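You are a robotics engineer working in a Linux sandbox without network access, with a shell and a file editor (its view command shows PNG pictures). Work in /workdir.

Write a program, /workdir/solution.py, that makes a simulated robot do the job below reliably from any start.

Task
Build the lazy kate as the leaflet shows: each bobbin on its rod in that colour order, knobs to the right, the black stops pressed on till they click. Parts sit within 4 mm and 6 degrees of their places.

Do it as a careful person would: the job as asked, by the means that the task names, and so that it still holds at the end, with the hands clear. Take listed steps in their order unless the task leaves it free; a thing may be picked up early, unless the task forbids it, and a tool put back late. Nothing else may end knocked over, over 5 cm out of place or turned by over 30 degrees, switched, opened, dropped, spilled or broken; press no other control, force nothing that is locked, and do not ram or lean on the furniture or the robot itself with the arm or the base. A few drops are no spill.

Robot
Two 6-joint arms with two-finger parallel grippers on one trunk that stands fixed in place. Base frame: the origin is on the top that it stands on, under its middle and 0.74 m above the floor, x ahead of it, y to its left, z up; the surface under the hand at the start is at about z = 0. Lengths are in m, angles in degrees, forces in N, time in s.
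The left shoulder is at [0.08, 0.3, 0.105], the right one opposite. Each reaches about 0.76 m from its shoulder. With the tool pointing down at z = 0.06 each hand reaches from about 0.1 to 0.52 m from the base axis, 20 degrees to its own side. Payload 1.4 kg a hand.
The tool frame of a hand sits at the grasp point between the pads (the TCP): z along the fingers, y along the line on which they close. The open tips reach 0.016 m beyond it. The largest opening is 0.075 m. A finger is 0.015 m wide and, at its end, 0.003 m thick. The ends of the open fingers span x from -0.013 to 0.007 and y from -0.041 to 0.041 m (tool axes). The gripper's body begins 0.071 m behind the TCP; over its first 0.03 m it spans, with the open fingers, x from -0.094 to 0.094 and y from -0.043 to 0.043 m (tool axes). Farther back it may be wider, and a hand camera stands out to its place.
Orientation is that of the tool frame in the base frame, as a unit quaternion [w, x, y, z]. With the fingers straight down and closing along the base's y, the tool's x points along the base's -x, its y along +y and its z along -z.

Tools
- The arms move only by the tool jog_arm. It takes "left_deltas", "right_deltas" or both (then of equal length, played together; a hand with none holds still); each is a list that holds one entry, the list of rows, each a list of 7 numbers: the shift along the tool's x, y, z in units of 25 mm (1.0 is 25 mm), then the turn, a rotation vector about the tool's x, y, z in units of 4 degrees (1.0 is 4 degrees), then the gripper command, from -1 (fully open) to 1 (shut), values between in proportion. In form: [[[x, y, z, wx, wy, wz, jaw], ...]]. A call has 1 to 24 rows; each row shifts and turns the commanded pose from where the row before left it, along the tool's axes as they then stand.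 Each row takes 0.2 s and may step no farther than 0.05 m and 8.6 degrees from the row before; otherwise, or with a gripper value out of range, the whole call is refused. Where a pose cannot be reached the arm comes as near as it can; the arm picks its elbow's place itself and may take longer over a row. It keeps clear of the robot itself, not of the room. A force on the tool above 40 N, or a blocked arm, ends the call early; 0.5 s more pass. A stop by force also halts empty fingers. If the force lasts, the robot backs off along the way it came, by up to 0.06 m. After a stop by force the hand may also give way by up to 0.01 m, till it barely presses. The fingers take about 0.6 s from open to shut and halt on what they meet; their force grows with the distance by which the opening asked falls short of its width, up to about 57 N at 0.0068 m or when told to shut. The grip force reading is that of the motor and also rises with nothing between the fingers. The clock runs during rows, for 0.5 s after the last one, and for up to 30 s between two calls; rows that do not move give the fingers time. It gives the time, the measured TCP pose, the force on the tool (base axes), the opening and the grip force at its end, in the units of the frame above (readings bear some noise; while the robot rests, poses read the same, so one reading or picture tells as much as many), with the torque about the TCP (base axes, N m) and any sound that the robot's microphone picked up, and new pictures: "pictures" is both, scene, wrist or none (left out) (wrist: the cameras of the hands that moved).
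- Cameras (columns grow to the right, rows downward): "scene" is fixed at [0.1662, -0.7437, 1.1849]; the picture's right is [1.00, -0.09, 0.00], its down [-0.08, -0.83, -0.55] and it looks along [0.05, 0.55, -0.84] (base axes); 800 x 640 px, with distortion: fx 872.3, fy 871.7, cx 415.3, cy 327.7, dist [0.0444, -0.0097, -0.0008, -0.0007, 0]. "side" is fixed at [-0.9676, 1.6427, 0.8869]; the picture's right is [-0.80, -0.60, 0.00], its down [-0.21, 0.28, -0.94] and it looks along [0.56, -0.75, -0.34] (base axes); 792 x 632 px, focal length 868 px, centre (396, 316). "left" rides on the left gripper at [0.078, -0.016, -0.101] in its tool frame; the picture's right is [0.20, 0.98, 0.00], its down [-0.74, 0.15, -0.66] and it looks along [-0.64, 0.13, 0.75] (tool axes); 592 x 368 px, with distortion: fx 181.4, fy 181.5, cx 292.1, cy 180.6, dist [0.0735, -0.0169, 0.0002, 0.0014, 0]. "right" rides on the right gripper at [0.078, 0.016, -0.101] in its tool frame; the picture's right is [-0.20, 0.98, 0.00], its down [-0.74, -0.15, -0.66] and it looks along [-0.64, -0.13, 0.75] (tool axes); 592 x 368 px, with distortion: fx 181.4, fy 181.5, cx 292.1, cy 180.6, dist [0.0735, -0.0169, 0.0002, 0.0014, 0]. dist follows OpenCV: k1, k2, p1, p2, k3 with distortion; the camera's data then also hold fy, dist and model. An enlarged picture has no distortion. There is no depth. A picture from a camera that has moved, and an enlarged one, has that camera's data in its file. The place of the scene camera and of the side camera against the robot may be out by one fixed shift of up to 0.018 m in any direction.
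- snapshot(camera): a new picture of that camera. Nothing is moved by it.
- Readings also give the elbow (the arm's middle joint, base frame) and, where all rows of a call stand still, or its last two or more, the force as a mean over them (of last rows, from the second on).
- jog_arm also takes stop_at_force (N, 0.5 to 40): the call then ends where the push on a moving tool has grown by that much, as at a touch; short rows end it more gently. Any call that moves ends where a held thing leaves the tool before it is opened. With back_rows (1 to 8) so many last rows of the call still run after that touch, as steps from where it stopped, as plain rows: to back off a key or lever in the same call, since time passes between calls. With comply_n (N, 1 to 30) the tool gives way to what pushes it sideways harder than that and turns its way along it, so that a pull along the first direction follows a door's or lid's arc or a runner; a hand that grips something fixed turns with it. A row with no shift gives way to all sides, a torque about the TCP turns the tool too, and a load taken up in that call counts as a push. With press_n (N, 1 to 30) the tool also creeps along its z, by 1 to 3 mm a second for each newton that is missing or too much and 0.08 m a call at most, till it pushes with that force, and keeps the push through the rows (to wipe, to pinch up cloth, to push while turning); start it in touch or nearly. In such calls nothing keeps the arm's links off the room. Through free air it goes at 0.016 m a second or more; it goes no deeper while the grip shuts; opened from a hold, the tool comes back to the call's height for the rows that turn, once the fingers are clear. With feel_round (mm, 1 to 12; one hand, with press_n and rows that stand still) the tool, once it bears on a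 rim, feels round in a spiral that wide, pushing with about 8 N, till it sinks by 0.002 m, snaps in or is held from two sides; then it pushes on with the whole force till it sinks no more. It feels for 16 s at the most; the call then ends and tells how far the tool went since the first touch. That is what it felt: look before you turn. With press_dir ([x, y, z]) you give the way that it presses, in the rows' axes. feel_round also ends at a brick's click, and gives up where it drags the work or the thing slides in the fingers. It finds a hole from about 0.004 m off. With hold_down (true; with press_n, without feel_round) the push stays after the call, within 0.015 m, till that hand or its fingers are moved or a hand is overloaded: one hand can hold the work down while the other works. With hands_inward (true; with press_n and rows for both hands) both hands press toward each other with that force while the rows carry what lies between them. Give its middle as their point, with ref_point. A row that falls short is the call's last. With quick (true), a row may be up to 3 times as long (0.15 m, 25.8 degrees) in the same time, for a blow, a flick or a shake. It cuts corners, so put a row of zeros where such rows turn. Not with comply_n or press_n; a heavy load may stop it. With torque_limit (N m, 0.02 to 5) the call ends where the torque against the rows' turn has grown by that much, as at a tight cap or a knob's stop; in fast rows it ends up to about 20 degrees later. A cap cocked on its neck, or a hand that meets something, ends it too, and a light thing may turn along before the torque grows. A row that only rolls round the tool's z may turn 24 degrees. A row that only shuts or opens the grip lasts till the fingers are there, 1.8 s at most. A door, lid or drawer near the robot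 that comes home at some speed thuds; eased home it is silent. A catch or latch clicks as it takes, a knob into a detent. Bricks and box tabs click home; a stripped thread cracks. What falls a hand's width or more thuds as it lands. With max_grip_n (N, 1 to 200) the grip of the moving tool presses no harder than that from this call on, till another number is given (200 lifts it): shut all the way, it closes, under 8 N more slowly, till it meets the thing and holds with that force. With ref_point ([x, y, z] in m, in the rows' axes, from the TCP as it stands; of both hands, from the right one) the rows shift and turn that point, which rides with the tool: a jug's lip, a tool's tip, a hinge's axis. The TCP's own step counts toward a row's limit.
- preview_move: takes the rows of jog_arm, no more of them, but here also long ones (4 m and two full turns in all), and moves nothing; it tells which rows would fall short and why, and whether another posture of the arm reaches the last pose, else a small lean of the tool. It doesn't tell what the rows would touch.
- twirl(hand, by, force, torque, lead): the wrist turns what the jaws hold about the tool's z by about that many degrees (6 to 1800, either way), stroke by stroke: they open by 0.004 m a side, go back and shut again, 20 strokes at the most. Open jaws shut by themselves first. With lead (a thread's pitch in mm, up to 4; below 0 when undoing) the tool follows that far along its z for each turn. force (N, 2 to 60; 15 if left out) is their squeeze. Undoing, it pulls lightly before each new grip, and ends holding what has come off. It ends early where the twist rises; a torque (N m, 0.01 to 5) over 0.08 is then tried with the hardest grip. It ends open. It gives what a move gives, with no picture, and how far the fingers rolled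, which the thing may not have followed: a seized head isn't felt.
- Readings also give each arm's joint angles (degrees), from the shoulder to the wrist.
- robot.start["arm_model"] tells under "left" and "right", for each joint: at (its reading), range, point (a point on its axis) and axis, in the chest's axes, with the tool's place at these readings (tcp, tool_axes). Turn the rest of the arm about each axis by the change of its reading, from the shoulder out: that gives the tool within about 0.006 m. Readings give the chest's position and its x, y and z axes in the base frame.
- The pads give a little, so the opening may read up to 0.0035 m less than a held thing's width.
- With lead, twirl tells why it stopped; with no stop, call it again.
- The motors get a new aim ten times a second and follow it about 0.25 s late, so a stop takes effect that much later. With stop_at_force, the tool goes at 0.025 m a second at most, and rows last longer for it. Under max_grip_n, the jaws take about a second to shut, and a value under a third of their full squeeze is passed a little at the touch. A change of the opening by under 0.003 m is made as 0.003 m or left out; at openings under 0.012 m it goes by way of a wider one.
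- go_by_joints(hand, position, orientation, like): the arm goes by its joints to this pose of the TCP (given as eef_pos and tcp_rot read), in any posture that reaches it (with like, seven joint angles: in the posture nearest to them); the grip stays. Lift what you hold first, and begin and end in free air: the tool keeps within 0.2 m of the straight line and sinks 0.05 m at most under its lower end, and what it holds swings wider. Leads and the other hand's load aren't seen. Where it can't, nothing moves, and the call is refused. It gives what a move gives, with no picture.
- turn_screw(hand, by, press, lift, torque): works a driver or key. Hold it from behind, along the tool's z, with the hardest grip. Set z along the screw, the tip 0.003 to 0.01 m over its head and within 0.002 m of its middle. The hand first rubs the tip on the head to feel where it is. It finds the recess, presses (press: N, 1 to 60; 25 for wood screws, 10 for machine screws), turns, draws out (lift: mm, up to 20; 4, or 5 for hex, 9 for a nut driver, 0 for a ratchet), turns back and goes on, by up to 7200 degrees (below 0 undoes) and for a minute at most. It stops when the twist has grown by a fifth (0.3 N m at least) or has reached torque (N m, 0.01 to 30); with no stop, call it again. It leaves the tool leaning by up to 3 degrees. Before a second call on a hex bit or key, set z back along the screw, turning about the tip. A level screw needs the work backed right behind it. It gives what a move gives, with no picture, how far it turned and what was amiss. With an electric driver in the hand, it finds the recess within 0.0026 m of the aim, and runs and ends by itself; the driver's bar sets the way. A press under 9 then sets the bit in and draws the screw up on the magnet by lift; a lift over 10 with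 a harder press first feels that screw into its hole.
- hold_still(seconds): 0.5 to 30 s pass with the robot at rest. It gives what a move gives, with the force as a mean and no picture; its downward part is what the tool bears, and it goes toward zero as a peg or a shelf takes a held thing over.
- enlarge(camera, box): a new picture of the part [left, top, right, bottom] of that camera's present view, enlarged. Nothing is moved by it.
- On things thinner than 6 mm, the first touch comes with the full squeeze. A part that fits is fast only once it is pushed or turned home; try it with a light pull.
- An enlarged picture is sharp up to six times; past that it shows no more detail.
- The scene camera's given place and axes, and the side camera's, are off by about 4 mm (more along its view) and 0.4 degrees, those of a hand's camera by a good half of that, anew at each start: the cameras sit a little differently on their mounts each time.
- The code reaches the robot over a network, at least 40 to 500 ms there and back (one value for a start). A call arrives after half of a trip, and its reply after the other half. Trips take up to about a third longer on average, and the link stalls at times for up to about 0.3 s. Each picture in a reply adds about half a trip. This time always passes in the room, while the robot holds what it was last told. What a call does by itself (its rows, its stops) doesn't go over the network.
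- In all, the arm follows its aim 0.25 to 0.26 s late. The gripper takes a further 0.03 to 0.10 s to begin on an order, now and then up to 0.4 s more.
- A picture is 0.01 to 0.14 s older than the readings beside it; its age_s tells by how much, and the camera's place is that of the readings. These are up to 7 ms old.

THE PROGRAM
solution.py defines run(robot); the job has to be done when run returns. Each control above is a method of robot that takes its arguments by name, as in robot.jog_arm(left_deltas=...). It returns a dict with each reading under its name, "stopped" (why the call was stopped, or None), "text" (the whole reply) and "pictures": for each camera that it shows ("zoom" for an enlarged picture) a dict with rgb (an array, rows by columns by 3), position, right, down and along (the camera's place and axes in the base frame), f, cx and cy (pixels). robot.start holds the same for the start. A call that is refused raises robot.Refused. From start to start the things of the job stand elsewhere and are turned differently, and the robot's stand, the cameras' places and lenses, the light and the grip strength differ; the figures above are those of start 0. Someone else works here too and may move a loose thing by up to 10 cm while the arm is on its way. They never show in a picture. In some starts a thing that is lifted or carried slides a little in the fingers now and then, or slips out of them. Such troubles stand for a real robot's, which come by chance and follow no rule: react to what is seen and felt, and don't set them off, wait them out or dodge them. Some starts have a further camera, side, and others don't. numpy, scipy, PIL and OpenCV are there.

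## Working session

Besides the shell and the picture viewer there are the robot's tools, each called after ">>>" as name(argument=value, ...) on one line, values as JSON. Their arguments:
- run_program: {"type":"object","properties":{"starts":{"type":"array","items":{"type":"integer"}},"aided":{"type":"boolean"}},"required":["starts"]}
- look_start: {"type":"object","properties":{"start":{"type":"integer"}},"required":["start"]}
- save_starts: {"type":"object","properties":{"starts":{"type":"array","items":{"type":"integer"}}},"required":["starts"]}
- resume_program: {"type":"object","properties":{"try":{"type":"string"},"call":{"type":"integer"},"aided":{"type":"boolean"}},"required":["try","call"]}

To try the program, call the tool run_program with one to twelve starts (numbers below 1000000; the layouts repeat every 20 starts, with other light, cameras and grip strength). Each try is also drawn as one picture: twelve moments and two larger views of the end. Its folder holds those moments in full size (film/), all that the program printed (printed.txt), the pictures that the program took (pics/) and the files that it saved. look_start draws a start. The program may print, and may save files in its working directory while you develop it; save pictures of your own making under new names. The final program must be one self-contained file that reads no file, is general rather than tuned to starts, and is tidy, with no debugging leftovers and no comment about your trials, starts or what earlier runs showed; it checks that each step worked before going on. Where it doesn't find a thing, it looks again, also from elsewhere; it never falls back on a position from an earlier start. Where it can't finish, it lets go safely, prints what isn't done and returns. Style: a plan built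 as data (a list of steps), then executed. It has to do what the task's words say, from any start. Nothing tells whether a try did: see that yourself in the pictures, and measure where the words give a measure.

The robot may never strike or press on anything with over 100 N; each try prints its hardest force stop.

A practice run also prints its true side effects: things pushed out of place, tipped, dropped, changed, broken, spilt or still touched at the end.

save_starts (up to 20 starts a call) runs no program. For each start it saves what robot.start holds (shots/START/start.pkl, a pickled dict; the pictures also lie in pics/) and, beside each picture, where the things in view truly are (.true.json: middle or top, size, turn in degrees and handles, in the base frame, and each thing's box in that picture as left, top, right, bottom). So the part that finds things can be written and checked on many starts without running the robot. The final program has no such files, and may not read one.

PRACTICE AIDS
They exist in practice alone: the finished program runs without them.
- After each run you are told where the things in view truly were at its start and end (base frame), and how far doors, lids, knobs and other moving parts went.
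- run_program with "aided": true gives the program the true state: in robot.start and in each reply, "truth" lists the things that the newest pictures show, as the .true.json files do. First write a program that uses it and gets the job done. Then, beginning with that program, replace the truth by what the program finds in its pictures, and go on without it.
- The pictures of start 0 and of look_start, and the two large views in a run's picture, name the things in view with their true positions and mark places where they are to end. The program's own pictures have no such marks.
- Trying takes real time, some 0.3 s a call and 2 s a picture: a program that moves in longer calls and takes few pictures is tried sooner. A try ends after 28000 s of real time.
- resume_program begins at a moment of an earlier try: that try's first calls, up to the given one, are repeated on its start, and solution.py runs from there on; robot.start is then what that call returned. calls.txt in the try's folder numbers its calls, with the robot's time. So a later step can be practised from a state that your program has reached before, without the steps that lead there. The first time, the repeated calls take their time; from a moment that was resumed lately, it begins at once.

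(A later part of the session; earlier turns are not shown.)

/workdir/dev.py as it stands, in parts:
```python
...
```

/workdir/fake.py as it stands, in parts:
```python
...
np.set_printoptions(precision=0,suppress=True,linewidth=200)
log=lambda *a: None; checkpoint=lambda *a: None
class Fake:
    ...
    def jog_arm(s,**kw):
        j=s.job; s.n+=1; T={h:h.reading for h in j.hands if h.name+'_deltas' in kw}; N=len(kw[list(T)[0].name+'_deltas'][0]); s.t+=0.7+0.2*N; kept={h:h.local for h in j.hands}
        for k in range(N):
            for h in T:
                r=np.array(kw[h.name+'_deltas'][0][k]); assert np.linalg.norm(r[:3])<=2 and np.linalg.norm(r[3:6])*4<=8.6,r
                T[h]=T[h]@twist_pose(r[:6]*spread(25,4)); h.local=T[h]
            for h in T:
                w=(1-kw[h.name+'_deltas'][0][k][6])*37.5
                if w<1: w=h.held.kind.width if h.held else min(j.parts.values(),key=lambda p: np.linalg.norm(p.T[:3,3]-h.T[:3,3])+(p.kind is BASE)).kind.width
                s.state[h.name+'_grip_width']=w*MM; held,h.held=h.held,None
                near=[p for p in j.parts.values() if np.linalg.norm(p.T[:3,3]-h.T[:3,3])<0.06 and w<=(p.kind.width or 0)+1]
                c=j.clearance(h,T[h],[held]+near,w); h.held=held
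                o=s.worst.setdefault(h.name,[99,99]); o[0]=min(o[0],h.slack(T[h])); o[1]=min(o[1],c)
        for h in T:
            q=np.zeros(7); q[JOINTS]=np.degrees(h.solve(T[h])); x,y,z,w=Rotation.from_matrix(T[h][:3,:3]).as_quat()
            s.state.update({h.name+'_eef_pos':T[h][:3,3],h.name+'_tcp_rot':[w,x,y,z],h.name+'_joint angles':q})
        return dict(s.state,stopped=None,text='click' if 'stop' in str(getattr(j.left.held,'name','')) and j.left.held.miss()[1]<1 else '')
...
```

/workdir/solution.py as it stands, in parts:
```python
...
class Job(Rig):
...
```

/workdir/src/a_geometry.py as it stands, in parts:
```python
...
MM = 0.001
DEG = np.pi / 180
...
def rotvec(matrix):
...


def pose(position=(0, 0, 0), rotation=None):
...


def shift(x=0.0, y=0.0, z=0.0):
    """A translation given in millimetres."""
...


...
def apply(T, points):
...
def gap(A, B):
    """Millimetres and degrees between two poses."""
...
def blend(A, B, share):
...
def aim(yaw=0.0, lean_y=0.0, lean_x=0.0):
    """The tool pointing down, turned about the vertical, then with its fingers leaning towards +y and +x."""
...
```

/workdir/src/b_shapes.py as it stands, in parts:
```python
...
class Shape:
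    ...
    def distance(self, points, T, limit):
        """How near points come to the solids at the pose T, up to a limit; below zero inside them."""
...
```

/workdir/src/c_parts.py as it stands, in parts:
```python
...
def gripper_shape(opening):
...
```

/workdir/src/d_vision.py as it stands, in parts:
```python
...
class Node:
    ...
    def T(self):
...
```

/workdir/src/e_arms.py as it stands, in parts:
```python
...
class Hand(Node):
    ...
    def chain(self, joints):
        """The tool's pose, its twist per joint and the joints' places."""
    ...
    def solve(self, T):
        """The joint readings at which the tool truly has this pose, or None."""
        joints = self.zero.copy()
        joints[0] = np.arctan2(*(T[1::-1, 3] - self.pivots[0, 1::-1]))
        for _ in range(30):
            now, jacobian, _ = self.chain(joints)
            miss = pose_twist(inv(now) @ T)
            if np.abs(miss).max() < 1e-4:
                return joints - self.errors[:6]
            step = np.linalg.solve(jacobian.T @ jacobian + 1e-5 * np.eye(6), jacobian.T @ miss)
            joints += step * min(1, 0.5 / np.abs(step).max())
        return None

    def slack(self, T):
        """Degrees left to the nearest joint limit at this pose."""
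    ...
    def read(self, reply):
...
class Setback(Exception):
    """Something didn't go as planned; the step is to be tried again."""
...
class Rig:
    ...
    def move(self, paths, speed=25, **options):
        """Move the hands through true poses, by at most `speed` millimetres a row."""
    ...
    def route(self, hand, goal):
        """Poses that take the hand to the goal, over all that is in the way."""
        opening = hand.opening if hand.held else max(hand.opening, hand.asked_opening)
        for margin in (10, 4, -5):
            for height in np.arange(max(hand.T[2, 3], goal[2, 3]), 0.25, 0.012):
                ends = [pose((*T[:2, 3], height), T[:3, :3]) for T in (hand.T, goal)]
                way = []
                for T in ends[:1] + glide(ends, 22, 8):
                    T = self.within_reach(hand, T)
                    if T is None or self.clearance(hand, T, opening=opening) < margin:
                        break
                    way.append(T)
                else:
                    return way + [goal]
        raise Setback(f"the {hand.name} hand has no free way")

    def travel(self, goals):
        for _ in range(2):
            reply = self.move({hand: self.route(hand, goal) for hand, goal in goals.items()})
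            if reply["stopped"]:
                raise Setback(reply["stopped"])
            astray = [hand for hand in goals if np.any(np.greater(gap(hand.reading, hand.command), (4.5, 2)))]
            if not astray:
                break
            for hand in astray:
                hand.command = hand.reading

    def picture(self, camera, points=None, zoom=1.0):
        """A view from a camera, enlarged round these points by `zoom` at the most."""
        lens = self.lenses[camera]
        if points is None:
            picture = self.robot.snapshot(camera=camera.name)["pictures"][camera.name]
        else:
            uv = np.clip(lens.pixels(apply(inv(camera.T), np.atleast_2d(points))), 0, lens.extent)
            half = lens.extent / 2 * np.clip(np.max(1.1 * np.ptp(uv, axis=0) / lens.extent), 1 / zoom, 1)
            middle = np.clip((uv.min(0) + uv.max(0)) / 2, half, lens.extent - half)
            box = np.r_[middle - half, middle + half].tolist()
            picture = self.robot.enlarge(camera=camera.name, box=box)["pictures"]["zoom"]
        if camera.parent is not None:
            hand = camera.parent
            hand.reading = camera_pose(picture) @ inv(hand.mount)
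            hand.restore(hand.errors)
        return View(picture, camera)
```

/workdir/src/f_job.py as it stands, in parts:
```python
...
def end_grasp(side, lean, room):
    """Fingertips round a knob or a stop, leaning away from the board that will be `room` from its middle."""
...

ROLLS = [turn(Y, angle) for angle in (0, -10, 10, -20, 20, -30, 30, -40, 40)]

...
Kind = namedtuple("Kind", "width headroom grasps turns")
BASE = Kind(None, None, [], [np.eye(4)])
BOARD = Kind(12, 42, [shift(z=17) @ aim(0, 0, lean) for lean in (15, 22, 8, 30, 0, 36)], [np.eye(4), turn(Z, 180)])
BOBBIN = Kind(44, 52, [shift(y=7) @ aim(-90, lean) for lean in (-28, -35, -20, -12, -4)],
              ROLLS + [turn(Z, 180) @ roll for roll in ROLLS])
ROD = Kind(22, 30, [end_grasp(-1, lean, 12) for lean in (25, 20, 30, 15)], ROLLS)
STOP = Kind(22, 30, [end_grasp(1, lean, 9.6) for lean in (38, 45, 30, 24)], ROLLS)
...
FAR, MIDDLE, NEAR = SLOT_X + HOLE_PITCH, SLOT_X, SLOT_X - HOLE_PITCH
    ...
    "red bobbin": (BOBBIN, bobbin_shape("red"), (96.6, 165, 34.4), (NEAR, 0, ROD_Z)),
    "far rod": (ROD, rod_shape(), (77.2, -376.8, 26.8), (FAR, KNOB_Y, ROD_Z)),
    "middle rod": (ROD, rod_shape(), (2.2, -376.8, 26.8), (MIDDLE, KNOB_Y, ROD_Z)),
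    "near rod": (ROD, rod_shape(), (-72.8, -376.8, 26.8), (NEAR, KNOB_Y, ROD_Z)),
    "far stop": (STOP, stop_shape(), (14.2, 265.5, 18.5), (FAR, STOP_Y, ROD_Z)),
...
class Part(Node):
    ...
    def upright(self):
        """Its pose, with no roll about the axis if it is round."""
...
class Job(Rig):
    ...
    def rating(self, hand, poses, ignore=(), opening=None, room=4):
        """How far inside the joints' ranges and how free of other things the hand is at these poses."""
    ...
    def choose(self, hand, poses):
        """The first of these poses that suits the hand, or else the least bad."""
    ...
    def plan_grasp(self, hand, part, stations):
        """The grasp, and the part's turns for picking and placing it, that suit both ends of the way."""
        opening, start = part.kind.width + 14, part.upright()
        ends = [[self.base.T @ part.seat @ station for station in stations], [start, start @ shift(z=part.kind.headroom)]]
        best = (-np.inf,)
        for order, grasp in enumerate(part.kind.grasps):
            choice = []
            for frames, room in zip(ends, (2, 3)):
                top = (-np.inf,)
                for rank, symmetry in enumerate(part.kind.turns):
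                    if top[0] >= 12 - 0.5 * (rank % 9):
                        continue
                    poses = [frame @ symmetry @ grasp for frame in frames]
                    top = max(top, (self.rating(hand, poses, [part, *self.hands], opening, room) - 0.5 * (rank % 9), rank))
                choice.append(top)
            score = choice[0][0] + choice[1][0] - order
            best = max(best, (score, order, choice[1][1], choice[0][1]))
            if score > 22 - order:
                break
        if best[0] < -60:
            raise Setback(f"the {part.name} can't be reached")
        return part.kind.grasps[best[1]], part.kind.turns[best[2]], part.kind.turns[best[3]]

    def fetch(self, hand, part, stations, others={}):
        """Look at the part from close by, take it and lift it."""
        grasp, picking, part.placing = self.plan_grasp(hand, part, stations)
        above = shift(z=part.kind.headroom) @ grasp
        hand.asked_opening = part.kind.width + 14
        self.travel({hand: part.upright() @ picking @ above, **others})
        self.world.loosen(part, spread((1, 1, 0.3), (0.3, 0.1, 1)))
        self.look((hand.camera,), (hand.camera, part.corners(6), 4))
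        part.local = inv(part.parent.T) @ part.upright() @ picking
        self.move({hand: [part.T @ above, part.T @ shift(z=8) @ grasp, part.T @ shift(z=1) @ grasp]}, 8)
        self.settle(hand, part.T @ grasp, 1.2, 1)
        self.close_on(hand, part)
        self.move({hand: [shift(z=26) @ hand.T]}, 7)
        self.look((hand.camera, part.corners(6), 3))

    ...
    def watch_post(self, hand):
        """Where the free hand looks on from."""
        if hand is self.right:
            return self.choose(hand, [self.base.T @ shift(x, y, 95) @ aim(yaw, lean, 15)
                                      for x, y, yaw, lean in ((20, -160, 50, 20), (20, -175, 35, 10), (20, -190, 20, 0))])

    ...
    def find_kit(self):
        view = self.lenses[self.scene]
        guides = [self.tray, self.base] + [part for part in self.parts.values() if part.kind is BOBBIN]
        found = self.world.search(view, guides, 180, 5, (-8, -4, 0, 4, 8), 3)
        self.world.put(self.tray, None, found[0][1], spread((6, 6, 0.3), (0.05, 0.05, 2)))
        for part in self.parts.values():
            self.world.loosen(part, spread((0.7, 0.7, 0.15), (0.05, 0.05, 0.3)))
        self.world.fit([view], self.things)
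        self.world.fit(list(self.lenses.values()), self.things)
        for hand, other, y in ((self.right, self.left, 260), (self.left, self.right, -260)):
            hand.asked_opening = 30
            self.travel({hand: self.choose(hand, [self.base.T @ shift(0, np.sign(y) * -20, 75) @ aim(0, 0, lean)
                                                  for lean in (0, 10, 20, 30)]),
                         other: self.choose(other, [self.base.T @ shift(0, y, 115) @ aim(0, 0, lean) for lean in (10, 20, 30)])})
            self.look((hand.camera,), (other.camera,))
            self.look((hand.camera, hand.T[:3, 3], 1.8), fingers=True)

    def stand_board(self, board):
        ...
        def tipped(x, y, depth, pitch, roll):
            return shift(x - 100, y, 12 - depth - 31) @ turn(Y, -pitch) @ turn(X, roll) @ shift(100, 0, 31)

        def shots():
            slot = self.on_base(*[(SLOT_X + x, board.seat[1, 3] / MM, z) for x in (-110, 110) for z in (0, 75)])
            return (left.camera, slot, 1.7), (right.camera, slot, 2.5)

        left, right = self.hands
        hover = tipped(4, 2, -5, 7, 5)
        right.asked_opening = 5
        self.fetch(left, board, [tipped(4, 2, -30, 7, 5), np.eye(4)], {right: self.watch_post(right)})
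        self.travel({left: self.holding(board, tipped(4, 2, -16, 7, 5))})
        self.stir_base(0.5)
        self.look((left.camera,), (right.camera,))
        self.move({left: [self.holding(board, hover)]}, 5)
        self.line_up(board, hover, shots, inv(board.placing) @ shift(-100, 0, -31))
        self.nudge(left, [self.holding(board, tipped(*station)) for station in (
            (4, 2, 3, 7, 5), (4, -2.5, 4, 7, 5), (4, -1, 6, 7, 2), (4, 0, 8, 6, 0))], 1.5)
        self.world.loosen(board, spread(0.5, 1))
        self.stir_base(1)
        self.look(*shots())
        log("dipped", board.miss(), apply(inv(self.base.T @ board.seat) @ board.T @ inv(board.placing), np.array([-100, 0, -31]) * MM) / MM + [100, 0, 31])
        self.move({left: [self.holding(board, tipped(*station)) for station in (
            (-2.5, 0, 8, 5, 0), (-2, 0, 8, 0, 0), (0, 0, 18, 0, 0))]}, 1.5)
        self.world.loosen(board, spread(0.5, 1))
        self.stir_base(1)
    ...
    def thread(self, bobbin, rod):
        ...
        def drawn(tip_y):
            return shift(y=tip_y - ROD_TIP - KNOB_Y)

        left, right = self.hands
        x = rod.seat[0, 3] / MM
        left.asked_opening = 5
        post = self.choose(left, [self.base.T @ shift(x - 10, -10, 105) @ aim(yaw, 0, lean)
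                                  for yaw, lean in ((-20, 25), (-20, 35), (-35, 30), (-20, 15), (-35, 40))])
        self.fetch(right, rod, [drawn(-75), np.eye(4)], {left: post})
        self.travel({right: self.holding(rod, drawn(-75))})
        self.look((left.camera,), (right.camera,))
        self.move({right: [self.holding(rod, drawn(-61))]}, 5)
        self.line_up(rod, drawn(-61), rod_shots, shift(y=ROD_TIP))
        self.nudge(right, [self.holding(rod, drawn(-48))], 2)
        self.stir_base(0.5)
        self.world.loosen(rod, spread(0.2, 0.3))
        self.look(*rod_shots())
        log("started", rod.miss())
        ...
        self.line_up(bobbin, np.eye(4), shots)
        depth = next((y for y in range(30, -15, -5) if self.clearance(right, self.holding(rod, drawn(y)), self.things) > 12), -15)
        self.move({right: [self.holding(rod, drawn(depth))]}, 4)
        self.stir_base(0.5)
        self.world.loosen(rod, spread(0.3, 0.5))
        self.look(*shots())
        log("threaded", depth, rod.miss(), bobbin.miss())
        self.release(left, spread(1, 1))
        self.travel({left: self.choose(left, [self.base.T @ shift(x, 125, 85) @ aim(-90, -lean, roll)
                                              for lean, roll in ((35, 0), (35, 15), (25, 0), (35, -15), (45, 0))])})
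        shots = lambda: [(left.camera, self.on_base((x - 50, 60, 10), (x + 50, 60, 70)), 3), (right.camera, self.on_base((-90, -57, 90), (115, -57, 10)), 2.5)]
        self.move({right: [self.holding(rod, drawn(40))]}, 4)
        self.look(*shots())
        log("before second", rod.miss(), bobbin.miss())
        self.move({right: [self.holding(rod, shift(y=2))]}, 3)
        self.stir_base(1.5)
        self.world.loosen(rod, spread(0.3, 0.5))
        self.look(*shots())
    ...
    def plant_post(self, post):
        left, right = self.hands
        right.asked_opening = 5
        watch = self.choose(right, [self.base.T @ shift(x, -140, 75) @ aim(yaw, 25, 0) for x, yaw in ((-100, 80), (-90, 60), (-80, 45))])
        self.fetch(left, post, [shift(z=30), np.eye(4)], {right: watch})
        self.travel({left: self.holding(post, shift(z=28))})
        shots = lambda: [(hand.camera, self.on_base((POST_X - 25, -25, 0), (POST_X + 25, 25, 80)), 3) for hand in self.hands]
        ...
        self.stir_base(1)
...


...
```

```bash
cd /workdir; python3 - <<'E'
import re
s=open('src/e_arms.py').read()
a=s.index("    def travel(self"); b=s.index("    def picture(self")
s=s[:a]+'''    def travel(self, hand, goal):
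        for _ in range(2):
            reply = self.move({hand: self.route(hand, goal)})
            if reply["stopped"]:
                raise Setback(reply["stopped"])
            if np.all(np.less(gap(hand.reading, hand.command), (4.5, 2))):
                break
            hand.command = hand.reading

'''+s[b:]
open('src/e_arms.py','w').write(s)
s=open('src/f_job.py').read()
s=s.replace('''            self.travel({hand: self.choose(hand, [self.base.T @ shift(0, np.sign(y) * -20, 75) @ aim(0, 0, lean)
                                                  for lean in (0, 10, 20, 30)]),
                         other: self.choose(other, [self.base.T @ shift(0, y, 115) @ aim(0, 0, lean) for lean in (10, 20, 30)])})
''','''            self.travel(other, self.choose(other, [self.base.T @ shift(0, y, 115) @ aim(0, 0, lean) for lean in (10, 20, 30)]))
            self.travel(hand, self.choose(hand, [self.base.T @ shift(0, np.sign(y) * -20, 75) @ aim(0, 0, lean)
                                                 for lean in (0, 10, 20, 30)]))
''')
s=s.replace("def fetch(self, hand, part, stations, others={}):","def fetch(self, hand, part, stations):")
s=s.replace("self.travel({hand: part.upright() @ picking @ above, **others})","self.travel(hand, part.upright() @ picking @ above)")
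s=s.replace("        self.fetch(left, board, [tipped(4, 2, -30, 7, 5), np.eye(4)], {right: self.watch_post(right)})\n","        self.fetch(left, board, [tipped(4, 2, -30, 7, 5), np.eye(4)])\n        self.travel(right, self.watch_post(right))\n")
s=s.replace("        self.fetch(right, rod, [drawn(-75), np.eye(4)], {left: post})\n","        self.fetch(right, rod, [drawn(-75), np.eye(4)])\n        self.travel(left, post)\n")
s=s.replace("        self.fetch(left, post, [shift(z=30), np.eye(4)], {right: watch})\n","        self.fetch(left, post, [shift(z=30), np.eye(4)])\n        self.travel(right, watch)\n")
s=re.sub(r"self\.travel\(\{(\w+): (.*)\}\)\n",r"self.travel(\1, \2)\n",s)
s=s.replace("self.travel({left: self.choose(left, [self.base.T @ shift(x, 125, 85)","self.travel(left, self.choose(left, [self.base.T @ shift(x, 125, 85)").replace("(45, 0))])})","(45, 0))]))")
open('src/f_job.py','w').write(s)
E
export OMP_NUM_THREADS=1 OPENBLAS_NUM_THREADS=1; (timeout 570 python3 -u fake.py 0 14 10 > f1.txt 2>&1 &  timeout 570 python3 -u fake.py 9 1 13 > f2.txt 2>&1; wait); cat f1.txt f2.txt | sed 's/array//g'
```

```text
start 0 [0.315, 0.005, 0.018]
   find_kit [] {'left': ([ 5., 14.]), 'right': ([ 6., 14.])} cpu 1.2 sim 13 calls 4 pics 6
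   stand_board ['right board:g0,0,0'] {'left': ([  4., -13.]), 'right': ([20., 14.])} cpu 3.3 sim 44 calls 16 pics 19
   stand_board ['left board:g0,0,0'] {'left': ([ 3., -5.]), 'right': ([38., 14.])} cpu 2.6 sim 77 calls 28 pics 32
   thread ['far rod:g1,0,0', 'teal bobbin:g0,0,0'] {'right': ([6., 3.]), 'left': ([21.,  6.])} cpu 3.3 sim 124 calls 50 pics 56
   thread ['middle rod:g3,0,0', 'yellow bobbin:g0,0,0'] {'right': ([10.,  3.]), 'left': ([22.,  6.])} cpu 3.6 sim 172 calls 72 pics 80
   SETBACK the right hand has no free way ['near rod:g3,0,0']
start 14 [0.315, -0.095, 0.018]
   find_kit [] {'left': ([ 4., 14.]), 'right': ([ 6., 14.])} cpu 1.2 sim 13 calls 4 pics 6
   SETBACK the right board can't be reached []
start 10 [0.315, -0.045, 0.018]
   find_kit [] {'left': ([ 5., 14.]), 'right': ([ 5., 14.])} cpu 1.2 sim 13 calls 4 pics 6
   stand_board ['right board:g3,0,0'] {'left': ([  5., -14.]), 'right': ([20., 14.])} cpu 3.1 sim 44 calls 16 pics 19
   stand_board ['left board:g0,0,0'] {'left': ([ 4., -7.]), 'right': ([35., 14.])} cpu 2.7 sim 77 calls 28 pics 32
   thread ['far rod:g3,0,0', 'teal bobbin:g0,0,0'] {'right': ([5., 3.]), 'left': ([16.,  6.])} cpu 3.2 sim 124 calls 50 pics 56
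   thread ['middle rod:g3,2,0', 'yellow bobbin:g0,0,0'] {'right': ([3., 1.]), 'left': ([29.,  6.])} cpu 3.9 sim 172 calls 72 pics 80
   SETBACK the near rod can't be reached []
start 9 [0.315, 0.105, 0.018]
   find_kit [] {'left': ([ 6., 14.]), 'right': ([ 5., 14.])} cpu 1.3 sim 14 calls 4 pics 6
   stand_board ['right board:g0,0,0'] {'left': ([  4., -14.]), 'right': ([18., 14.])} cpu 3.5 sim 46 calls 16 pics 19
   stand_board ['left board:g0,0,0'] {'left': ([ 4., -7.]), 'right': ([40., 14.])} cpu 2.5 sim 78 calls 28 pics 32
   thread ['far rod:g1,0,0', 'teal bobbin:g0,0,0'] {'right': ([13.,  3.]), 'left': ([11.,  6.])} cpu 3.2 sim 125 calls 50 pics 56
   thread ['middle rod:g1,0,0', 'yellow bobbin:g0,0,0'] {'right': ([17.,  3.]), 'left': ([6., 6.])} cpu 3.3 sim 174 calls 72 pics 80
   thread ['near rod:g1,0,0', 'red bobbin:g0,0,0'] {'right': ([14.,  3.]), 'left': ([8., 5.])} cpu 4.4 sim 224 calls 94 pics 104
   press_stop ['far rod:g1,0,0', 'far stop:g3,0,0'] {'right': ([17., -5.]), 'left': ([4., 2.])} cpu 3.0 sim 252 calls 112 pics 113
   press_stop ['middle rod:g1,0,0', 'middle stop:g3,2,0'] {'right': ([17., -5.]), 'left': ([3., 1.])} cpu 2.8 sim 279 calls 130 pics 122
   press_stop ['near rod:g1,0,0', 'near stop:g3,4,0'] {'right': ([27., -5.]), 'left': ([ 3., -1.])} cpu 2.8 sim 307 calls 148 pics 131
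   SETBACK the left hand has no free way ['post:g0,1,0']
start 1 [0.265, -0.045, 0.018]
   find_kit [] {'left': ([ 6., 14.]), 'right': ([ 4., 14.])} cpu 1.2 sim 14 calls 4 pics 6
   stand_board ['right board:g3,0,0'] {'left': ([  4., -14.]), 'right': ([18., 14.])} cpu 3.2 sim 45 calls 16 pics 19
   stand_board ['left board:g0,0,0'] {'left': ([ 3., -6.]), 'right': ([34., 14.])} cpu 2.9 sim 78 calls 28 pics 32
   SETBACK the right hand has no free way ['far rod:g3,0,0']
start 13 [0.315, 0.055, 0.018]
   find_kit [] {'left': ([ 5., 14.]), 'right': ([ 4., 14.])} cpu 1.1 sim 13 calls 4 pics 6
   stand_board ['right board:g0,0,0'] {'left': ([  4., -12.]), 'right': ([19., 14.])} cpu 3.3 sim 45 calls 16 pics 19
   stand_board ['left board:g0,0,0'] {'left': ([ 3., -6.]), 'right': ([39., 14.])} cpu 2.6 sim 77 calls 28 pics 32
   thread ['far rod:g1,0,0', 'teal bobbin:g0,0,0'] {'right': ([9., 3.]), 'left': ([17.,  6.])} cpu 3.2 sim 124 calls 50 pics 56
   thread ['middle rod:g1,0,0', 'yellow bobbin:g0,0,0'] {'right': ([13.,  3.]), 'left': ([14.,  6.])} cpu 3.4 sim 173 calls 72 pics 80
   thread ['near rod:g1,0,0', 'red bobbin:g0,0,0'] {'right': ([9., 3.]), 'left': ([13.,  5.])} cpu 3.5 sim 223 calls 94 pics 104
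   press_stop ['far rod:g1,0,0', 'far stop:g2,0,0'] {'right': ([21., -5.]), 'left': ([9., 3.])} cpu 3.0 sim 251 calls 112 pics 113
   press_stop ['middle rod:g1,0,0', 'middle stop:g3,0,0'] {'right': ([21., -5.]), 'left': ([10.,  2.])} cpu 2.8 sim 278 calls 130 pics 122
   press_stop ['near rod:g1,0,0', 'near stop:g3,0,0'] {'right': ([29., -5.]), 'left': ([5., 2.])} cpu 2.8 sim 305 calls 148 pics 131
   plant_post ['post:g0,1,0'] {'left': ([5., 2.]), 'right': ([33., 14.])} cpu 4.5 sim 337 calls 161 pics 142
```

```bash
cd /workdir; python3 - <<'E'
s=open('fake.py').read()
s=s.replace("                o=s.worst.setdefault","""                if c<-1.5 and c<s.worst.get(h.name,[0,99])[1]-2:
                    P=apply(T[h],gripper_shape(round(w)).skin); s.notes.append((s.n,h.name,[(n.name,round(d)) for n in j.world.nodes if n.shape is not None and n not in [h,h.links,held]+near for d in [n.shape.distance(P,n.T,0)/MM] if d<-1]))
                o=s.worst.setdefault""")
open('fake.py','w').write(s)
E
export OMP_NUM_THREADS=1 OPENBLAS_NUM_THREADS=1; python3 fake.py 13 | sed 's/array//g'
```

```text
start 13 [0.315, 0.055, 0.018]
   find_kit [] {'left': ([ 5., 14.]), 'right': ([ 4., 14.])} cpu 1.3 sim 13 calls 4 pics 6
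   stand_board ['right board:g0,0,0', (11, 'left', [('right', -10)]), (11, 'left', [('right', -12)])] {'left': ([  4., -12.]), 'right': ([19., 14.])} cpu 5.0 sim 45 calls 16 pics 19
   stand_board ['left board:g0,0,0', (17, 'left', [('right', -6)])] {'left': ([ 3., -6.]), 'right': ([39., 14.])} cpu 2.7 sim 77 calls 28 pics 32
   thread ['far rod:g1,0,0', 'teal bobbin:g0,0,0'] {'right': ([9., 3.]), 'left': ([17.,  6.])} cpu 4.9 sim 124 calls 50 pics 56
   thread ['middle rod:g1,0,0', 'yellow bobbin:g0,0,0'] {'right': ([13.,  3.]), 'left': ([14.,  6.])} cpu 4.0 sim 173 calls 72 pics 80
   thread ['near rod:g1,0,0', 'red bobbin:g0,0,0'] {'right': ([9., 3.]), 'left': ([13.,  5.])} cpu 3.7 sim 223 calls 94 pics 104
   press_stop ['far rod:g1,0,0', 'far stop:g2,0,0'] {'right': ([21., -5.]), 'left': ([9., 3.])} cpu 3.0 sim 251 calls 112 pics 113
   press_stop ['middle rod:g1,0,0', 'middle stop:g3,0,0'] {'right': ([21., -5.]), 'left': ([10.,  2.])} cpu 2.6 sim 278 calls 130 pics 122
   press_stop ['near rod:g1,0,0', 'near stop:g3,0,0'] {'right': ([29., -5.]), 'left': ([5., 2.])} cpu 2.7 sim 305 calls 148 pics 131
   plant_post ['post:g0,1,0'] {'left': ([5., 2.]), 'right': ([33., 14.])} cpu 4.7 sim 337 calls 161 pics 142
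```

```bash
cd /workdir; cat > t6.py <<'E'
import sys; sys.argv=['x']
exec(open('fake.py').read())
r=Fake(0); j=r.job=Job(r); L,R=j.hands
rolls=(-45,-30,-20,-10,0,10,20,30,45)
def row(h,ps,yaw,lean): return ' '.join('%4d'%min(h.slack(shift(*p)@aim(yaw,lean,ro)) for p in ps) for ro in rolls)
print('lean_x',rolls)
for x0,y0 in ((315,-95),(265,-45),(315,5)):
  for yaw in (90,-90):
    print(x0,y0,'yaw',yaw,'   pick near | pick far | place near | place far')
    for lean in (-20,-10,0,10,25,40):
        print('%3d'%lean,row(R,[(x0-73,y0-380,38),(x0-73,y0-380,68)],yaw,lean),'|',row(R,[(x0+77,y0-380,38),(x0+77,y0-380,68)],yaw,lean),'|',row(R,[(x0-56,y0-220,70),(x0-56,y0-76,70)],yaw,lean),'|',row(R,[(x0+80,y0-220,70),(x0+80,y0-76,70)],yaw,lean))
print('board')
for x0,y0 in ((315,-95),(265,-45)):
  for gx in (0,-40,-70):
    print(x0,y0,gx,[(l,int(L.slack(shift(x0+2+gx,y0+335,56)@aim(0,0,l))),int(L.slack(shift(x0+12+gx,y0-51,64)@aim(0,0,l))),int(L.slack(shift(x0+12+gx,y0-51,100)@aim(0,0,l+7)))) for l in (15,25,35,45,55)])
E
python3 t6.py
```

```text
lean_x (-45, -30, -20, -10, 0, 10, 20, 30, 45)
315 -95 yaw 90    pick near | pick far | place near | place far
-20    1   11    8    6    3    1    0   -1   -1 |  -65   -3    8   15   14   13   13   13   15 |  -16   -5    1    8   14   20   26   25   16 |  -90  -31  -15   -2    8   20   31   42   32
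-10   -3    8    4    1   -1   -5   -8  -10  -13 |  -59   -9    3   11   10    9    8    9   10 |  -13   -2    5   13   20   26   30   23   13 |  -90  -26  -10    2   14   26   38   39   28
  0   -7    3    0   -3   -7  -12  -16  -20  -27 |  -90  -16   -3    8    6    4    3    3    4 |  -11    1    8   15   23   30   30   23   11 |  -90  -21   -6    7   19   32   33   33   26
 10  -12   -2   -3   -8  -13  -19  -25  -31  -42 |  -90  -24   -9    2    1    0   -2   -3   -3 |  -10    0    7   14   21   27   27   23   12 |  -90  -16   -2    9   22   27   27   27   26
 25  -20  -10   -9  -16  -23  -30  -38  -47  -63 |  -90  -90  -21   -8   -6   -9  -13  -16  -19 |  -12   -2    4   10   13   11    8    5    0 |  -40  -18   -5    6   18   18   18   17   17
 40  -27  -19  -16  -24  -32  -41  -51  -61  -80 |  -90  -90  -38  -22  -16  -21  -27  -33  -43 |  -14   -6    0    2   -2   -7  -13  -21  -37 |  -40  -21  -10    0    9    6    5    3    2
315 -95 yaw -90    pick near | pick far | place near | place far
-20   -1   12   21   29   37   37   30   24   15 |  -90  -11    3   17   30   42   54   44   30 |  -17   -7    0   -4   -9  -15  -21  -28  -41 |  -90  -27  -13    0    3    0   -1   -2   -3
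-10   -5    7   16   24   31   38   37   31   23 |  -90  -19   -2   11   24   37   49   50   36 |  -13   -2    4    1   -2   -6  -11  -16  -24 |  -90  -21   -7    4    8    7    5    5    5
  0   -9    2   10   18   25   32   38   39   32 |  -90  -28   -8    5   18   30   42   54   43 |   -9    1    8    7    4    1   -1   -4   -8 |  -39  -15   -2   10   13   12   11   11   12
 10  -14   -2    5   12   18   24   30   35   41 |  -90  -90  -16   -1   11   23   34   46   48 |   -9    1    8   13   11    9    8    6    4 |  -35  -14   -2    9   18   17   17   17   18
 25  -20   -9   -3    2    8   13   17   20   22 |  -90  -90  -29  -12    0   10   20   29   38 |   -9    0    7   13   19   21   20   17    6 |  -32  -14   -3    7   18   24   24   24   24
 40  -25  -16  -11   -6   -2    0    3    4    4 |  -90  -90  -90  -26  -14   -5    2    9   18 |   -9    0    4   10   15   20   21   15    5 |  -29  -15   -5    3   13   23   30   30   30
265 -45 yaw 90    pick near | pick far | place near | place far
-20    2   11   16   17   15   13   10    7   -6 |  -13    1   11   22   22   21   21   21   12 |  -14   -4    1    6   11   15   18   21   22 |  -90  -24  -12   -2    6   15   24   32   31
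-10    0    8   12    9    5    1   -3  -10  -25 |  -17   -2    8   18   17   16   15   15   13 |  -10    0    7   13   18   23   27   26   20 |  -90  -18   -6    4   14   24   33   39   25
  0   -3    4    6    1   -3   -9  -17  -27  -47 |  -21   -6    4   13   11   10    9    8    8 |   -5    3    9   15   20   25   28   23   16 |  -34  -12    0   10   21   31   42   36   21
 10   -6    0    0   -5  -12  -20  -29  -41  -64 |  -26  -10    0    8    6    4    2    0    0 |   -5    3    9   15   20   25   27   21   14 |  -27   -7    4   14   25   36   39   34   19
 25  -12   -5   -8  -16  -24  -33  -44  -57  -79 |  -32  -17   -8    0   -3   -7  -10  -14  -19 |   -5    2    8   13   18   22   26   20    0 |  -22   -6    3   14   24   29   29   29   18
 40  -17  -12  -17  -25  -34  -45  -56  -69  -89 |  -39  -25  -17   -9  -14  -20  -26  -33  -45 |   -7    0    4    8    9    5    0  -10  -37 |  -22   -8    1   11   18   16   16   15   14
265 -45 yaw -90    pick near | pick far | place near | place far
-20    2   12   19   26   31   26   21   16    9 |  -19   -2    9   20   31   43   39   30   16 |  -14   -6  -11  -18  -26  -34  -43  -53  -70 |  -39  -21  -10   -3   -7  -11  -15  -19  -24
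-10    0   10   16   22   28   31   26   22   16 |  -22   -5    6   17   28   39   44   35   21 |   -9   -2   -7  -13  -20  -27  -34  -43  -58 |  -31  -14   -3    0   -2   -5   -7  -10  -11
  0   -2    7   13   19   24   29   32   28   24 |  -26   -8    2   13   23   34   44   40   28 |   -5    1   -3   -8  -14  -19  -25  -32  -43 |  -24   -8    2    5    2    0   -1   -2   -1
 10   -5    3    9   15   19   23   27   29   30 |  -28  -11   -1    9   19   28   38   47   35 |   -4    4    0   -3   -8  -12  -16  -21  -27 |  -19   -4    5    8    7    5    4    4    5
 25   -9   -1    3    8   12   15   17   19   18 |  -32  -16   -7    1   10   18   27   35   38 |   -2    5    6    3    1   -1   -3   -5   -6 |  -17   -3    6   14   13   12   12   12   13
 40  -13   -6   -2    1    3    6    7    8    6 |  -34  -21  -14   -6    0    6   12   18   25 |   -1    5    9   10    9    8    7    6   -1 |  -14   -2    5   14   18   17   17   18   18
315 5 yaw 90    pick near | pick far | place near | place far
-20   -3    6   13   19   26   25   18   11    1 |  -25   -7    3   15   27   32   32   32   22 |  -29  -16   -8    0    5   11   16   20   24 |  -90  -90  -90  -90   -8    4   16   26   40
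-10   -5    4   11   18   25   26   19   12    2 |  -29  -10    1   13   26   27   27   27   21 |  -23   -9    0    7   14   20   26   32   27 |  -90  -90  -90  -12    3   15   27   39   39
  0   -7    2    9   15   18   16   14   12    4 |  -34  -13    0   11   22   22   21   21   21 |  -16   -1    7   15   23   30   36   31   21 |  -90  -90  -24   -1   12   25   37   49   34
 10   -9    0    6   12    9    6    2   -2  -11 |  -39  -16   -4    8   17   16   15   15   15 |   -9    3   11   19   27   35   34   27   16 |  -90  -90   -8    7   21   34   46   45   30
 25  -13   -4    0    0   -4  -10  -17  -26  -43 |  -90  -22   -9    1    8    6    4    3    3 |   -7    4   13   21   29   37   29   22   11 |  -90  -12    1   14   26   38   39   39   26
 40  -17  -10   -5  -11  -18  -27  -36  -47  -68 |  -90  -28  -17   -6   -2   -5   -9  -13  -17 |   -6    5   12   20   28   32   27   20    9 |  -29  -10    2   14   27   30   30   30   25
315 5 yaw -90    pick near | pick far | place near | place far
-20   -5    5   12   20   27   29   22   14    4 |  -35  -12    0   13   26   39   39   36   21 |  -25  -13  -12  -18  -24  -31  -37  -44  -57 |  -90  -90  -32  -12   -9  -13  -16  -19  -22
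-10   -6    4   12   19   26   32   25   18    8 |  -39  -14    0   12   24   37   45   39   24 |  -18   -6   -9  -14  -19  -24  -30  -35  -43 |  -90  -90  -17   -2   -5   -7   -9  -11  -11
  0   -7    3   10   17   24   31   28   22   13 |  -42  -16   -2   10   22   34   47   42   28 |  -11   -1   -6  -10  -14  -18  -22  -26  -30 |  -90  -23   -7    1    0   -2   -3   -4   -3
 10   -8    1    8   15   21   27   33   27   20 |  -43  -17   -4    7   19   31   43   47   33 |   -7    0   -3   -7  -10  -13  -15  -17  -18 |  -90  -12    1    4    2    1    0    1    3
 25  -10   -1    4   10   15   21   25   29   31 |  -57  -20   -8    2   13   23   34   46   41 |   -3    2    0   -3   -5   -6   -7   -7   -4 |  -60   -6    4    7    6    6    6    7    9
 40  -12   -4    0    4    9   12   16   18   20 |  -38  -23  -13   -4    4   13   22   31   30 |    0    2    0   -1   -2   -2   -1    0    3 |  -18   -3    6    9    9    9    9   10   13
board
315 -95 0 [(15, 42, -90, -90), (25, 42, 9, 8), (35, 33, 24, 23), (45, 24, 35, 35), (55, 14, 37, 30)]
315 -95 -40 [(15, 40, 1, -90), (25, 36, 14, 11), (35, 28, 24, 22), (45, 19, 32, 31), (55, 11, 35, 28)]
315 -95 -70 [(15, 38, 7, 2), (25, 32, 16, 12), (35, 25, 23, 20), (45, 18, 30, 27), (55, 11, 34, 27)]
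265 -45 0 [(15, 40, 18, 15), (25, 32, 26, 23), (35, 25, 33, 31), (45, 17, 41, 38), (55, 9, 35, 28)]
265 -45 -40 [(15, 34, 20, 16), (25, 28, 26, 22), (35, 21, 31, 27), (45, 15, 36, 32), (55, 6, 34, 26)]
265 -45 -70 [(15, 31, 20, 16), (25, 25, 25, 20), (35, 20, 29, 23), (45, 11, 32, 26), (55, -3, 33, 26)]
```

```bash
cd /workdir; python3 - <<'E'
s=open('src/f_job.py').read()
s=s.replace('''ROLLS = [''','''def blunt_grasp(lean):
    """Fingertips round a knob, with their straight edges towards the board."""
    sin, cos = np.sin(lean * DEG), np.cos(lean * DEG)
    return shift(0, 9 - 7 * cos - 16 * sin, 5.2 * sin + 16 * cos - 6) @ aim(-90, lean)


ROLLS = [''')
s=s.replace("[shift(z=17) @ aim(0, 0, lean) for lean in (15, 22, 8, 30, 0, 36)]","[shift(x, 0, 17) @ aim(0, 0, lean) for x, lean in ((-10, 15), (-20, 22), (-30, 28), (0, 5))]")
s=s.replace("for lean in (-28, -35, -20, -12, -4)]","for lean in (-33, -26, -18, -10)]")
s=s.replace("ROD = Kind(22, 30, [end_grasp(-1, lean, 12) for lean in (25, 20, 30, 15)], ROLLS)","ROD = Kind(22, 30, [end_grasp(-1, 25, 12), end_grasp(-1, 20, 12), blunt_grasp(24), blunt_grasp(18), end_grasp(-1, 15, 12),\n                    blunt_grasp(30)], ROLLS)")
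s=s.replace('''(77.2, -376.8, 26.8), (FAR''','''(-72.8, -376.8, 26.8), (FAR''').replace('''(-72.8, -376.8, 26.8), (NEAR''','''(77.2, -376.8, 26.8), (NEAR''')
s=s.replace('''                    if top[0] >= 12 - 0.5 * (rank % 9):
                        continue
                    poses = [frame @ symmetry @ grasp for frame in frames]
                    top = max(top, (self.rating(hand, poses, [part, *self.hands], opening, room) - 0.5 * (rank % 9), rank))
''','''                    cost = np.linalg.norm(rotvec(symmetry)) / (20 * DEG)
                    if top[0] < 12 - cost:
                        poses = [frame @ symmetry @ grasp for frame in frames]
                        top = max(top, (self.rating(hand, poses, [part, *self.hands], opening, room) - cost, rank))
''')
s=s.replace("[part, *self.hands], opening","[part, *self.hands, self.left.links, self.right.links], opening")
s=s.replace("((20, -160, 50, 20), (20, -175, 35, 10), (20, -190, 20, 0))","((20, -200, 50, 15), (20, -200, 35, 10), (20, -200, 20, 0))")
s=s.replace("tipped(4, 2, -5, 7, 5)","tipped(4, -2, -5, 7, -5)").replace("tipped(4, 2, -30, 7, 5)","tipped(4, -2, -30, 7, -5)").replace("tipped(4, 2, -16, 7, 5)","tipped(4, -2, -16, 7, -5)")
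s=s.replace("(4, 2, 3, 7, 5), (4, -2.5, 4, 7, 5), (4, -1, 6, 7, 2), (4, 0, 8, 6, 0)","(4, -2, 3, 7, -5), (4, 2.5, 4, 7, -5), (4, 1, 6, 7, -2), (4, 0, 8, 6, 0)")
open('src/f_job.py','w').write(s)
s=open('src/e_arms.py').read()
s=s.replace('''        for margin in (10, 4, -5):
            for height in np.arange(max(hand.T[2, 3], goal[2, 3]), 0.25, 0.012):
                ends = [pose((*T[:2, 3], height), T[:3, :3]) for T in (hand.T, goal)]
''','''        stations, joints = [hand.T, goal], hand.solve(goal)
        if joints is None:
            raise Setback(f"the {hand.name} hand can't reach its goal")
        if gap(*stations)[1] > 110:
            stations.insert(1, pose(blend(*stations, 0.5)[:3, 3], hand.chain((hand.joints + joints) / 2)[0][:3, :3]))
        for margin in (10, 4, -5):
            for height in np.arange(max(hand.T[2, 3], goal[2, 3]), 0.25, 0.012):
                ends = [pose((*T[:2, 3], height), T[:3, :3]) for T in stations]
''')
s=s.replace("for _ in range(30):\n            now","for _ in range(50):\n            now")
open('src/e_arms.py','w').write(s)
s=open('fake.py').read()
s=s.replace("log=lambda *a: None;","log=lambda *a: r.notes.append(a[:2]) if a[0]=='threaded' else 0;")
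open('fake.py','w').write(s)
E
export OMP_NUM_THREADS=1 OPENBLAS_NUM_THREADS=1; (timeout 570 python3 -u fake.py 0 14 10 > f1.txt 2>&1 &  timeout 570 python3 -u fake.py 9 1 13 > f2.txt 2>&1; wait); cat f1.txt f2.txt | sed 's/array//g; s/cpu.*//' | grep -v find_kit
```

```text
start 0 [0.315, 0.005, 0.018]
   stand_board ['right board:g0,0,0'] {'left': ([15.,  6.]), 'right': ([20., 14.])} 
   stand_board ['left board:g0,0,0'] {'left': ([16.,  6.]), 'right': ([34., 14.])} 
   SETBACK the right hand has no free way ['far rod:g4,0,0']
start 14 [0.315, -0.095, 0.018]
   stand_board ['right board:g2,0,0'] {'left': ([6., 6.]), 'right': ([20., 14.])} 
   stand_board ['left board:g0,0,0'] {'left': ([6., 6.]), 'right': ([29., 14.])} 
   thread ['far rod:g3,0,0', (29, 'right', [('surroundings', -5)]), 'teal bobbin:g0,0,0', ('threaded', 30)] {'right': ([ 4., -5.]), 'left': ([9., 3.])} 
   thread ['middle rod:g3,0,0', (51, 'right', [('surroundings', -5)]), 'yellow bobbin:g0,0,0', ('threaded', 30)] {'right': ([ 4., -5.]), 'left': ([20.,  3.])} 
   thread ['near rod:g3,0,0', (73, 'right', [('surroundings', -5)]), 'red bobbin:g0,0,0', ('threaded', 30)] {'right': ([ 4., -5.]), 'left': ([17.,  3.])} 
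   press_stop ['far rod:g1,0,0', 'far stop:g2,0,0'] {'right': ([15., -5.]), 'left': ([27.,  3.])} 
   press_stop ['middle rod:g1,0,0', 'middle stop:g0,0,0'] {'right': ([21., -5.]), 'left': ([29.,  2.])} 
   press_stop ['near rod:g1,0,0', 'near stop:g0,0,0'] {'right': ([25., -5.]), 'left': ([27.,  2.])} 
   plant_post ['post:g0,0,0'] {'left': ([7., 2.]), 'right': ([17., 14.])} 
start 10 [0.315, -0.045, 0.018]
   stand_board ['right board:g0,0,0'] {'left': ([5., 6.]), 'right': ([20., 14.])} 
   stand_board ['left board:g0,0,0'] {'left': ([5., 6.]), 'right': ([32., 14.])} 
   thread ['far rod:g3,0,0', (29, 'right', [('surroundings', -5)]), 'teal bobbin:g0,0,0', ('threaded', 30)] {'right': ([ 6., -5.]), 'left': ([17.,  3.])} 
   thread ['middle rod:g4,2,0', 'yellow bobbin:g0,0,0', ('threaded', 10)] {'right': ([3., 1.]), 'left': ([29.,  6.])} 
   SETBACK the right hand has no free way ['near rod:g1,0,0']
start 9 [0.315, 0.105, 0.018]
   stand_board ['right board:g0,0,0'] {'left': ([16.,  6.]), 'right': ([18., 14.])} 
   stand_board ['left board:g0,0,0'] {'left': ([14.,  6.]), 'right': ([36., 14.])} 
   thread ['far rod:g1,0,0', 'teal bobbin:g0,0,0', ('threaded', 15)] {'right': ([11.,  3.]), 'left': ([9., 6.])} 
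   thread ['middle rod:g1,0,0', 'yellow bobbin:g0,0,0', ('threaded', 15)] {'right': ([17.,  3.]), 'left': ([4., 6.])} 
   thread ['near rod:g1,0,0', 'red bobbin:g0,0,0', ('threaded', 15)] {'right': ([15.,  3.]), 'left': ([7., 6.])} 
   press_stop ['far rod:g1,0,0', 'far stop:g3,0,0'] {'right': ([17., -5.]), 'left': ([4., 2.])} 
   press_stop ['middle rod:g1,0,0', 'middle stop:g3,2,0'] {'right': ([17., -5.]), 'left': ([3., 1.])} 
   press_stop ['near rod:g1,0,0', 'near stop:g3,4,0'] {'right': ([27., -5.]), 'left': ([ 3., -1.])} 
   plant_post ['post:g3,0,0', (154, 'left', [('right', -5)]), (154, 'left', [('right', -14)])] {'left': ([  3., -14.]), 'right': ([32., 14.])} 
start 1 [0.265, -0.045, 0.018]
   stand_board ['right board:g0,0,0'] {'left': ([8., 6.]), 'right': ([18., 14.])} 
   stand_board ['left board:g0,0,0'] {'left': ([10.,  6.]), 'right': ([30., 14.])} 
   thread ['far rod:g3,0,2', (29, 'right', [('surroundings', -5)]), 'teal bobbin:g0,0,0', ('threaded', 30)] {'right': ([ 5., -5.]), 'left': ([16.,  3.])} 
   thread ['middle rod:g4,4,0', 'yellow bobbin:g0,0,0', ('threaded', 10)] {'right': ([ 2., -1.]), 'left': ([24.,  6.])} 
   SETBACK the right hand has no free way ['near rod:g4,0,0']
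start 13 [0.315, 0.055, 0.018]
   stand_board ['right board:g0,0,0'] {'left': ([14.,  6.]), 'right': ([19., 14.])} 
   stand_board ['left board:g0,0,0'] {'left': ([16.,  6.]), 'right': ([36., 14.])} 
   thread ['far rod:g1,0,0', 'teal bobbin:g0,0,0', ('threaded', 15)] {'right': ([7., 3.]), 'left': ([16.,  6.])} 
   thread ['middle rod:g1,0,0', 'yellow bobbin:g0,0,0', ('threaded', 15)] {'right': ([13.,  3.]), 'left': ([13.,  6.])} 
   thread ['near rod:g1,0,0', 'red bobbin:g0,0,0', ('threaded', 15)] {'right': ([12.,  3.]), 'left': ([13.,  6.])} 
   press_stop ['far rod:g1,0,0', 'far stop:g2,0,0'] {'right': ([21., -5.]), 'left': ([9., 3.])} 
   press_stop ['middle rod:g1,0,0', 'middle stop:g3,0,0'] {'right': ([21., -5.]), 'left': ([10.,  2.])} 
   press_stop ['near rod:g1,0,0', 'near stop:g3,0,0'] {'right': ([29., -5.]), 'left': ([5., 2.])} 
   plant_post ['post:g3,0,0', (153, 'left', [('right', -10)]), (154, 'left', [('right', -14)])] {'left': ([  5., -14.]), 'right': ([33., 14.])} 
```

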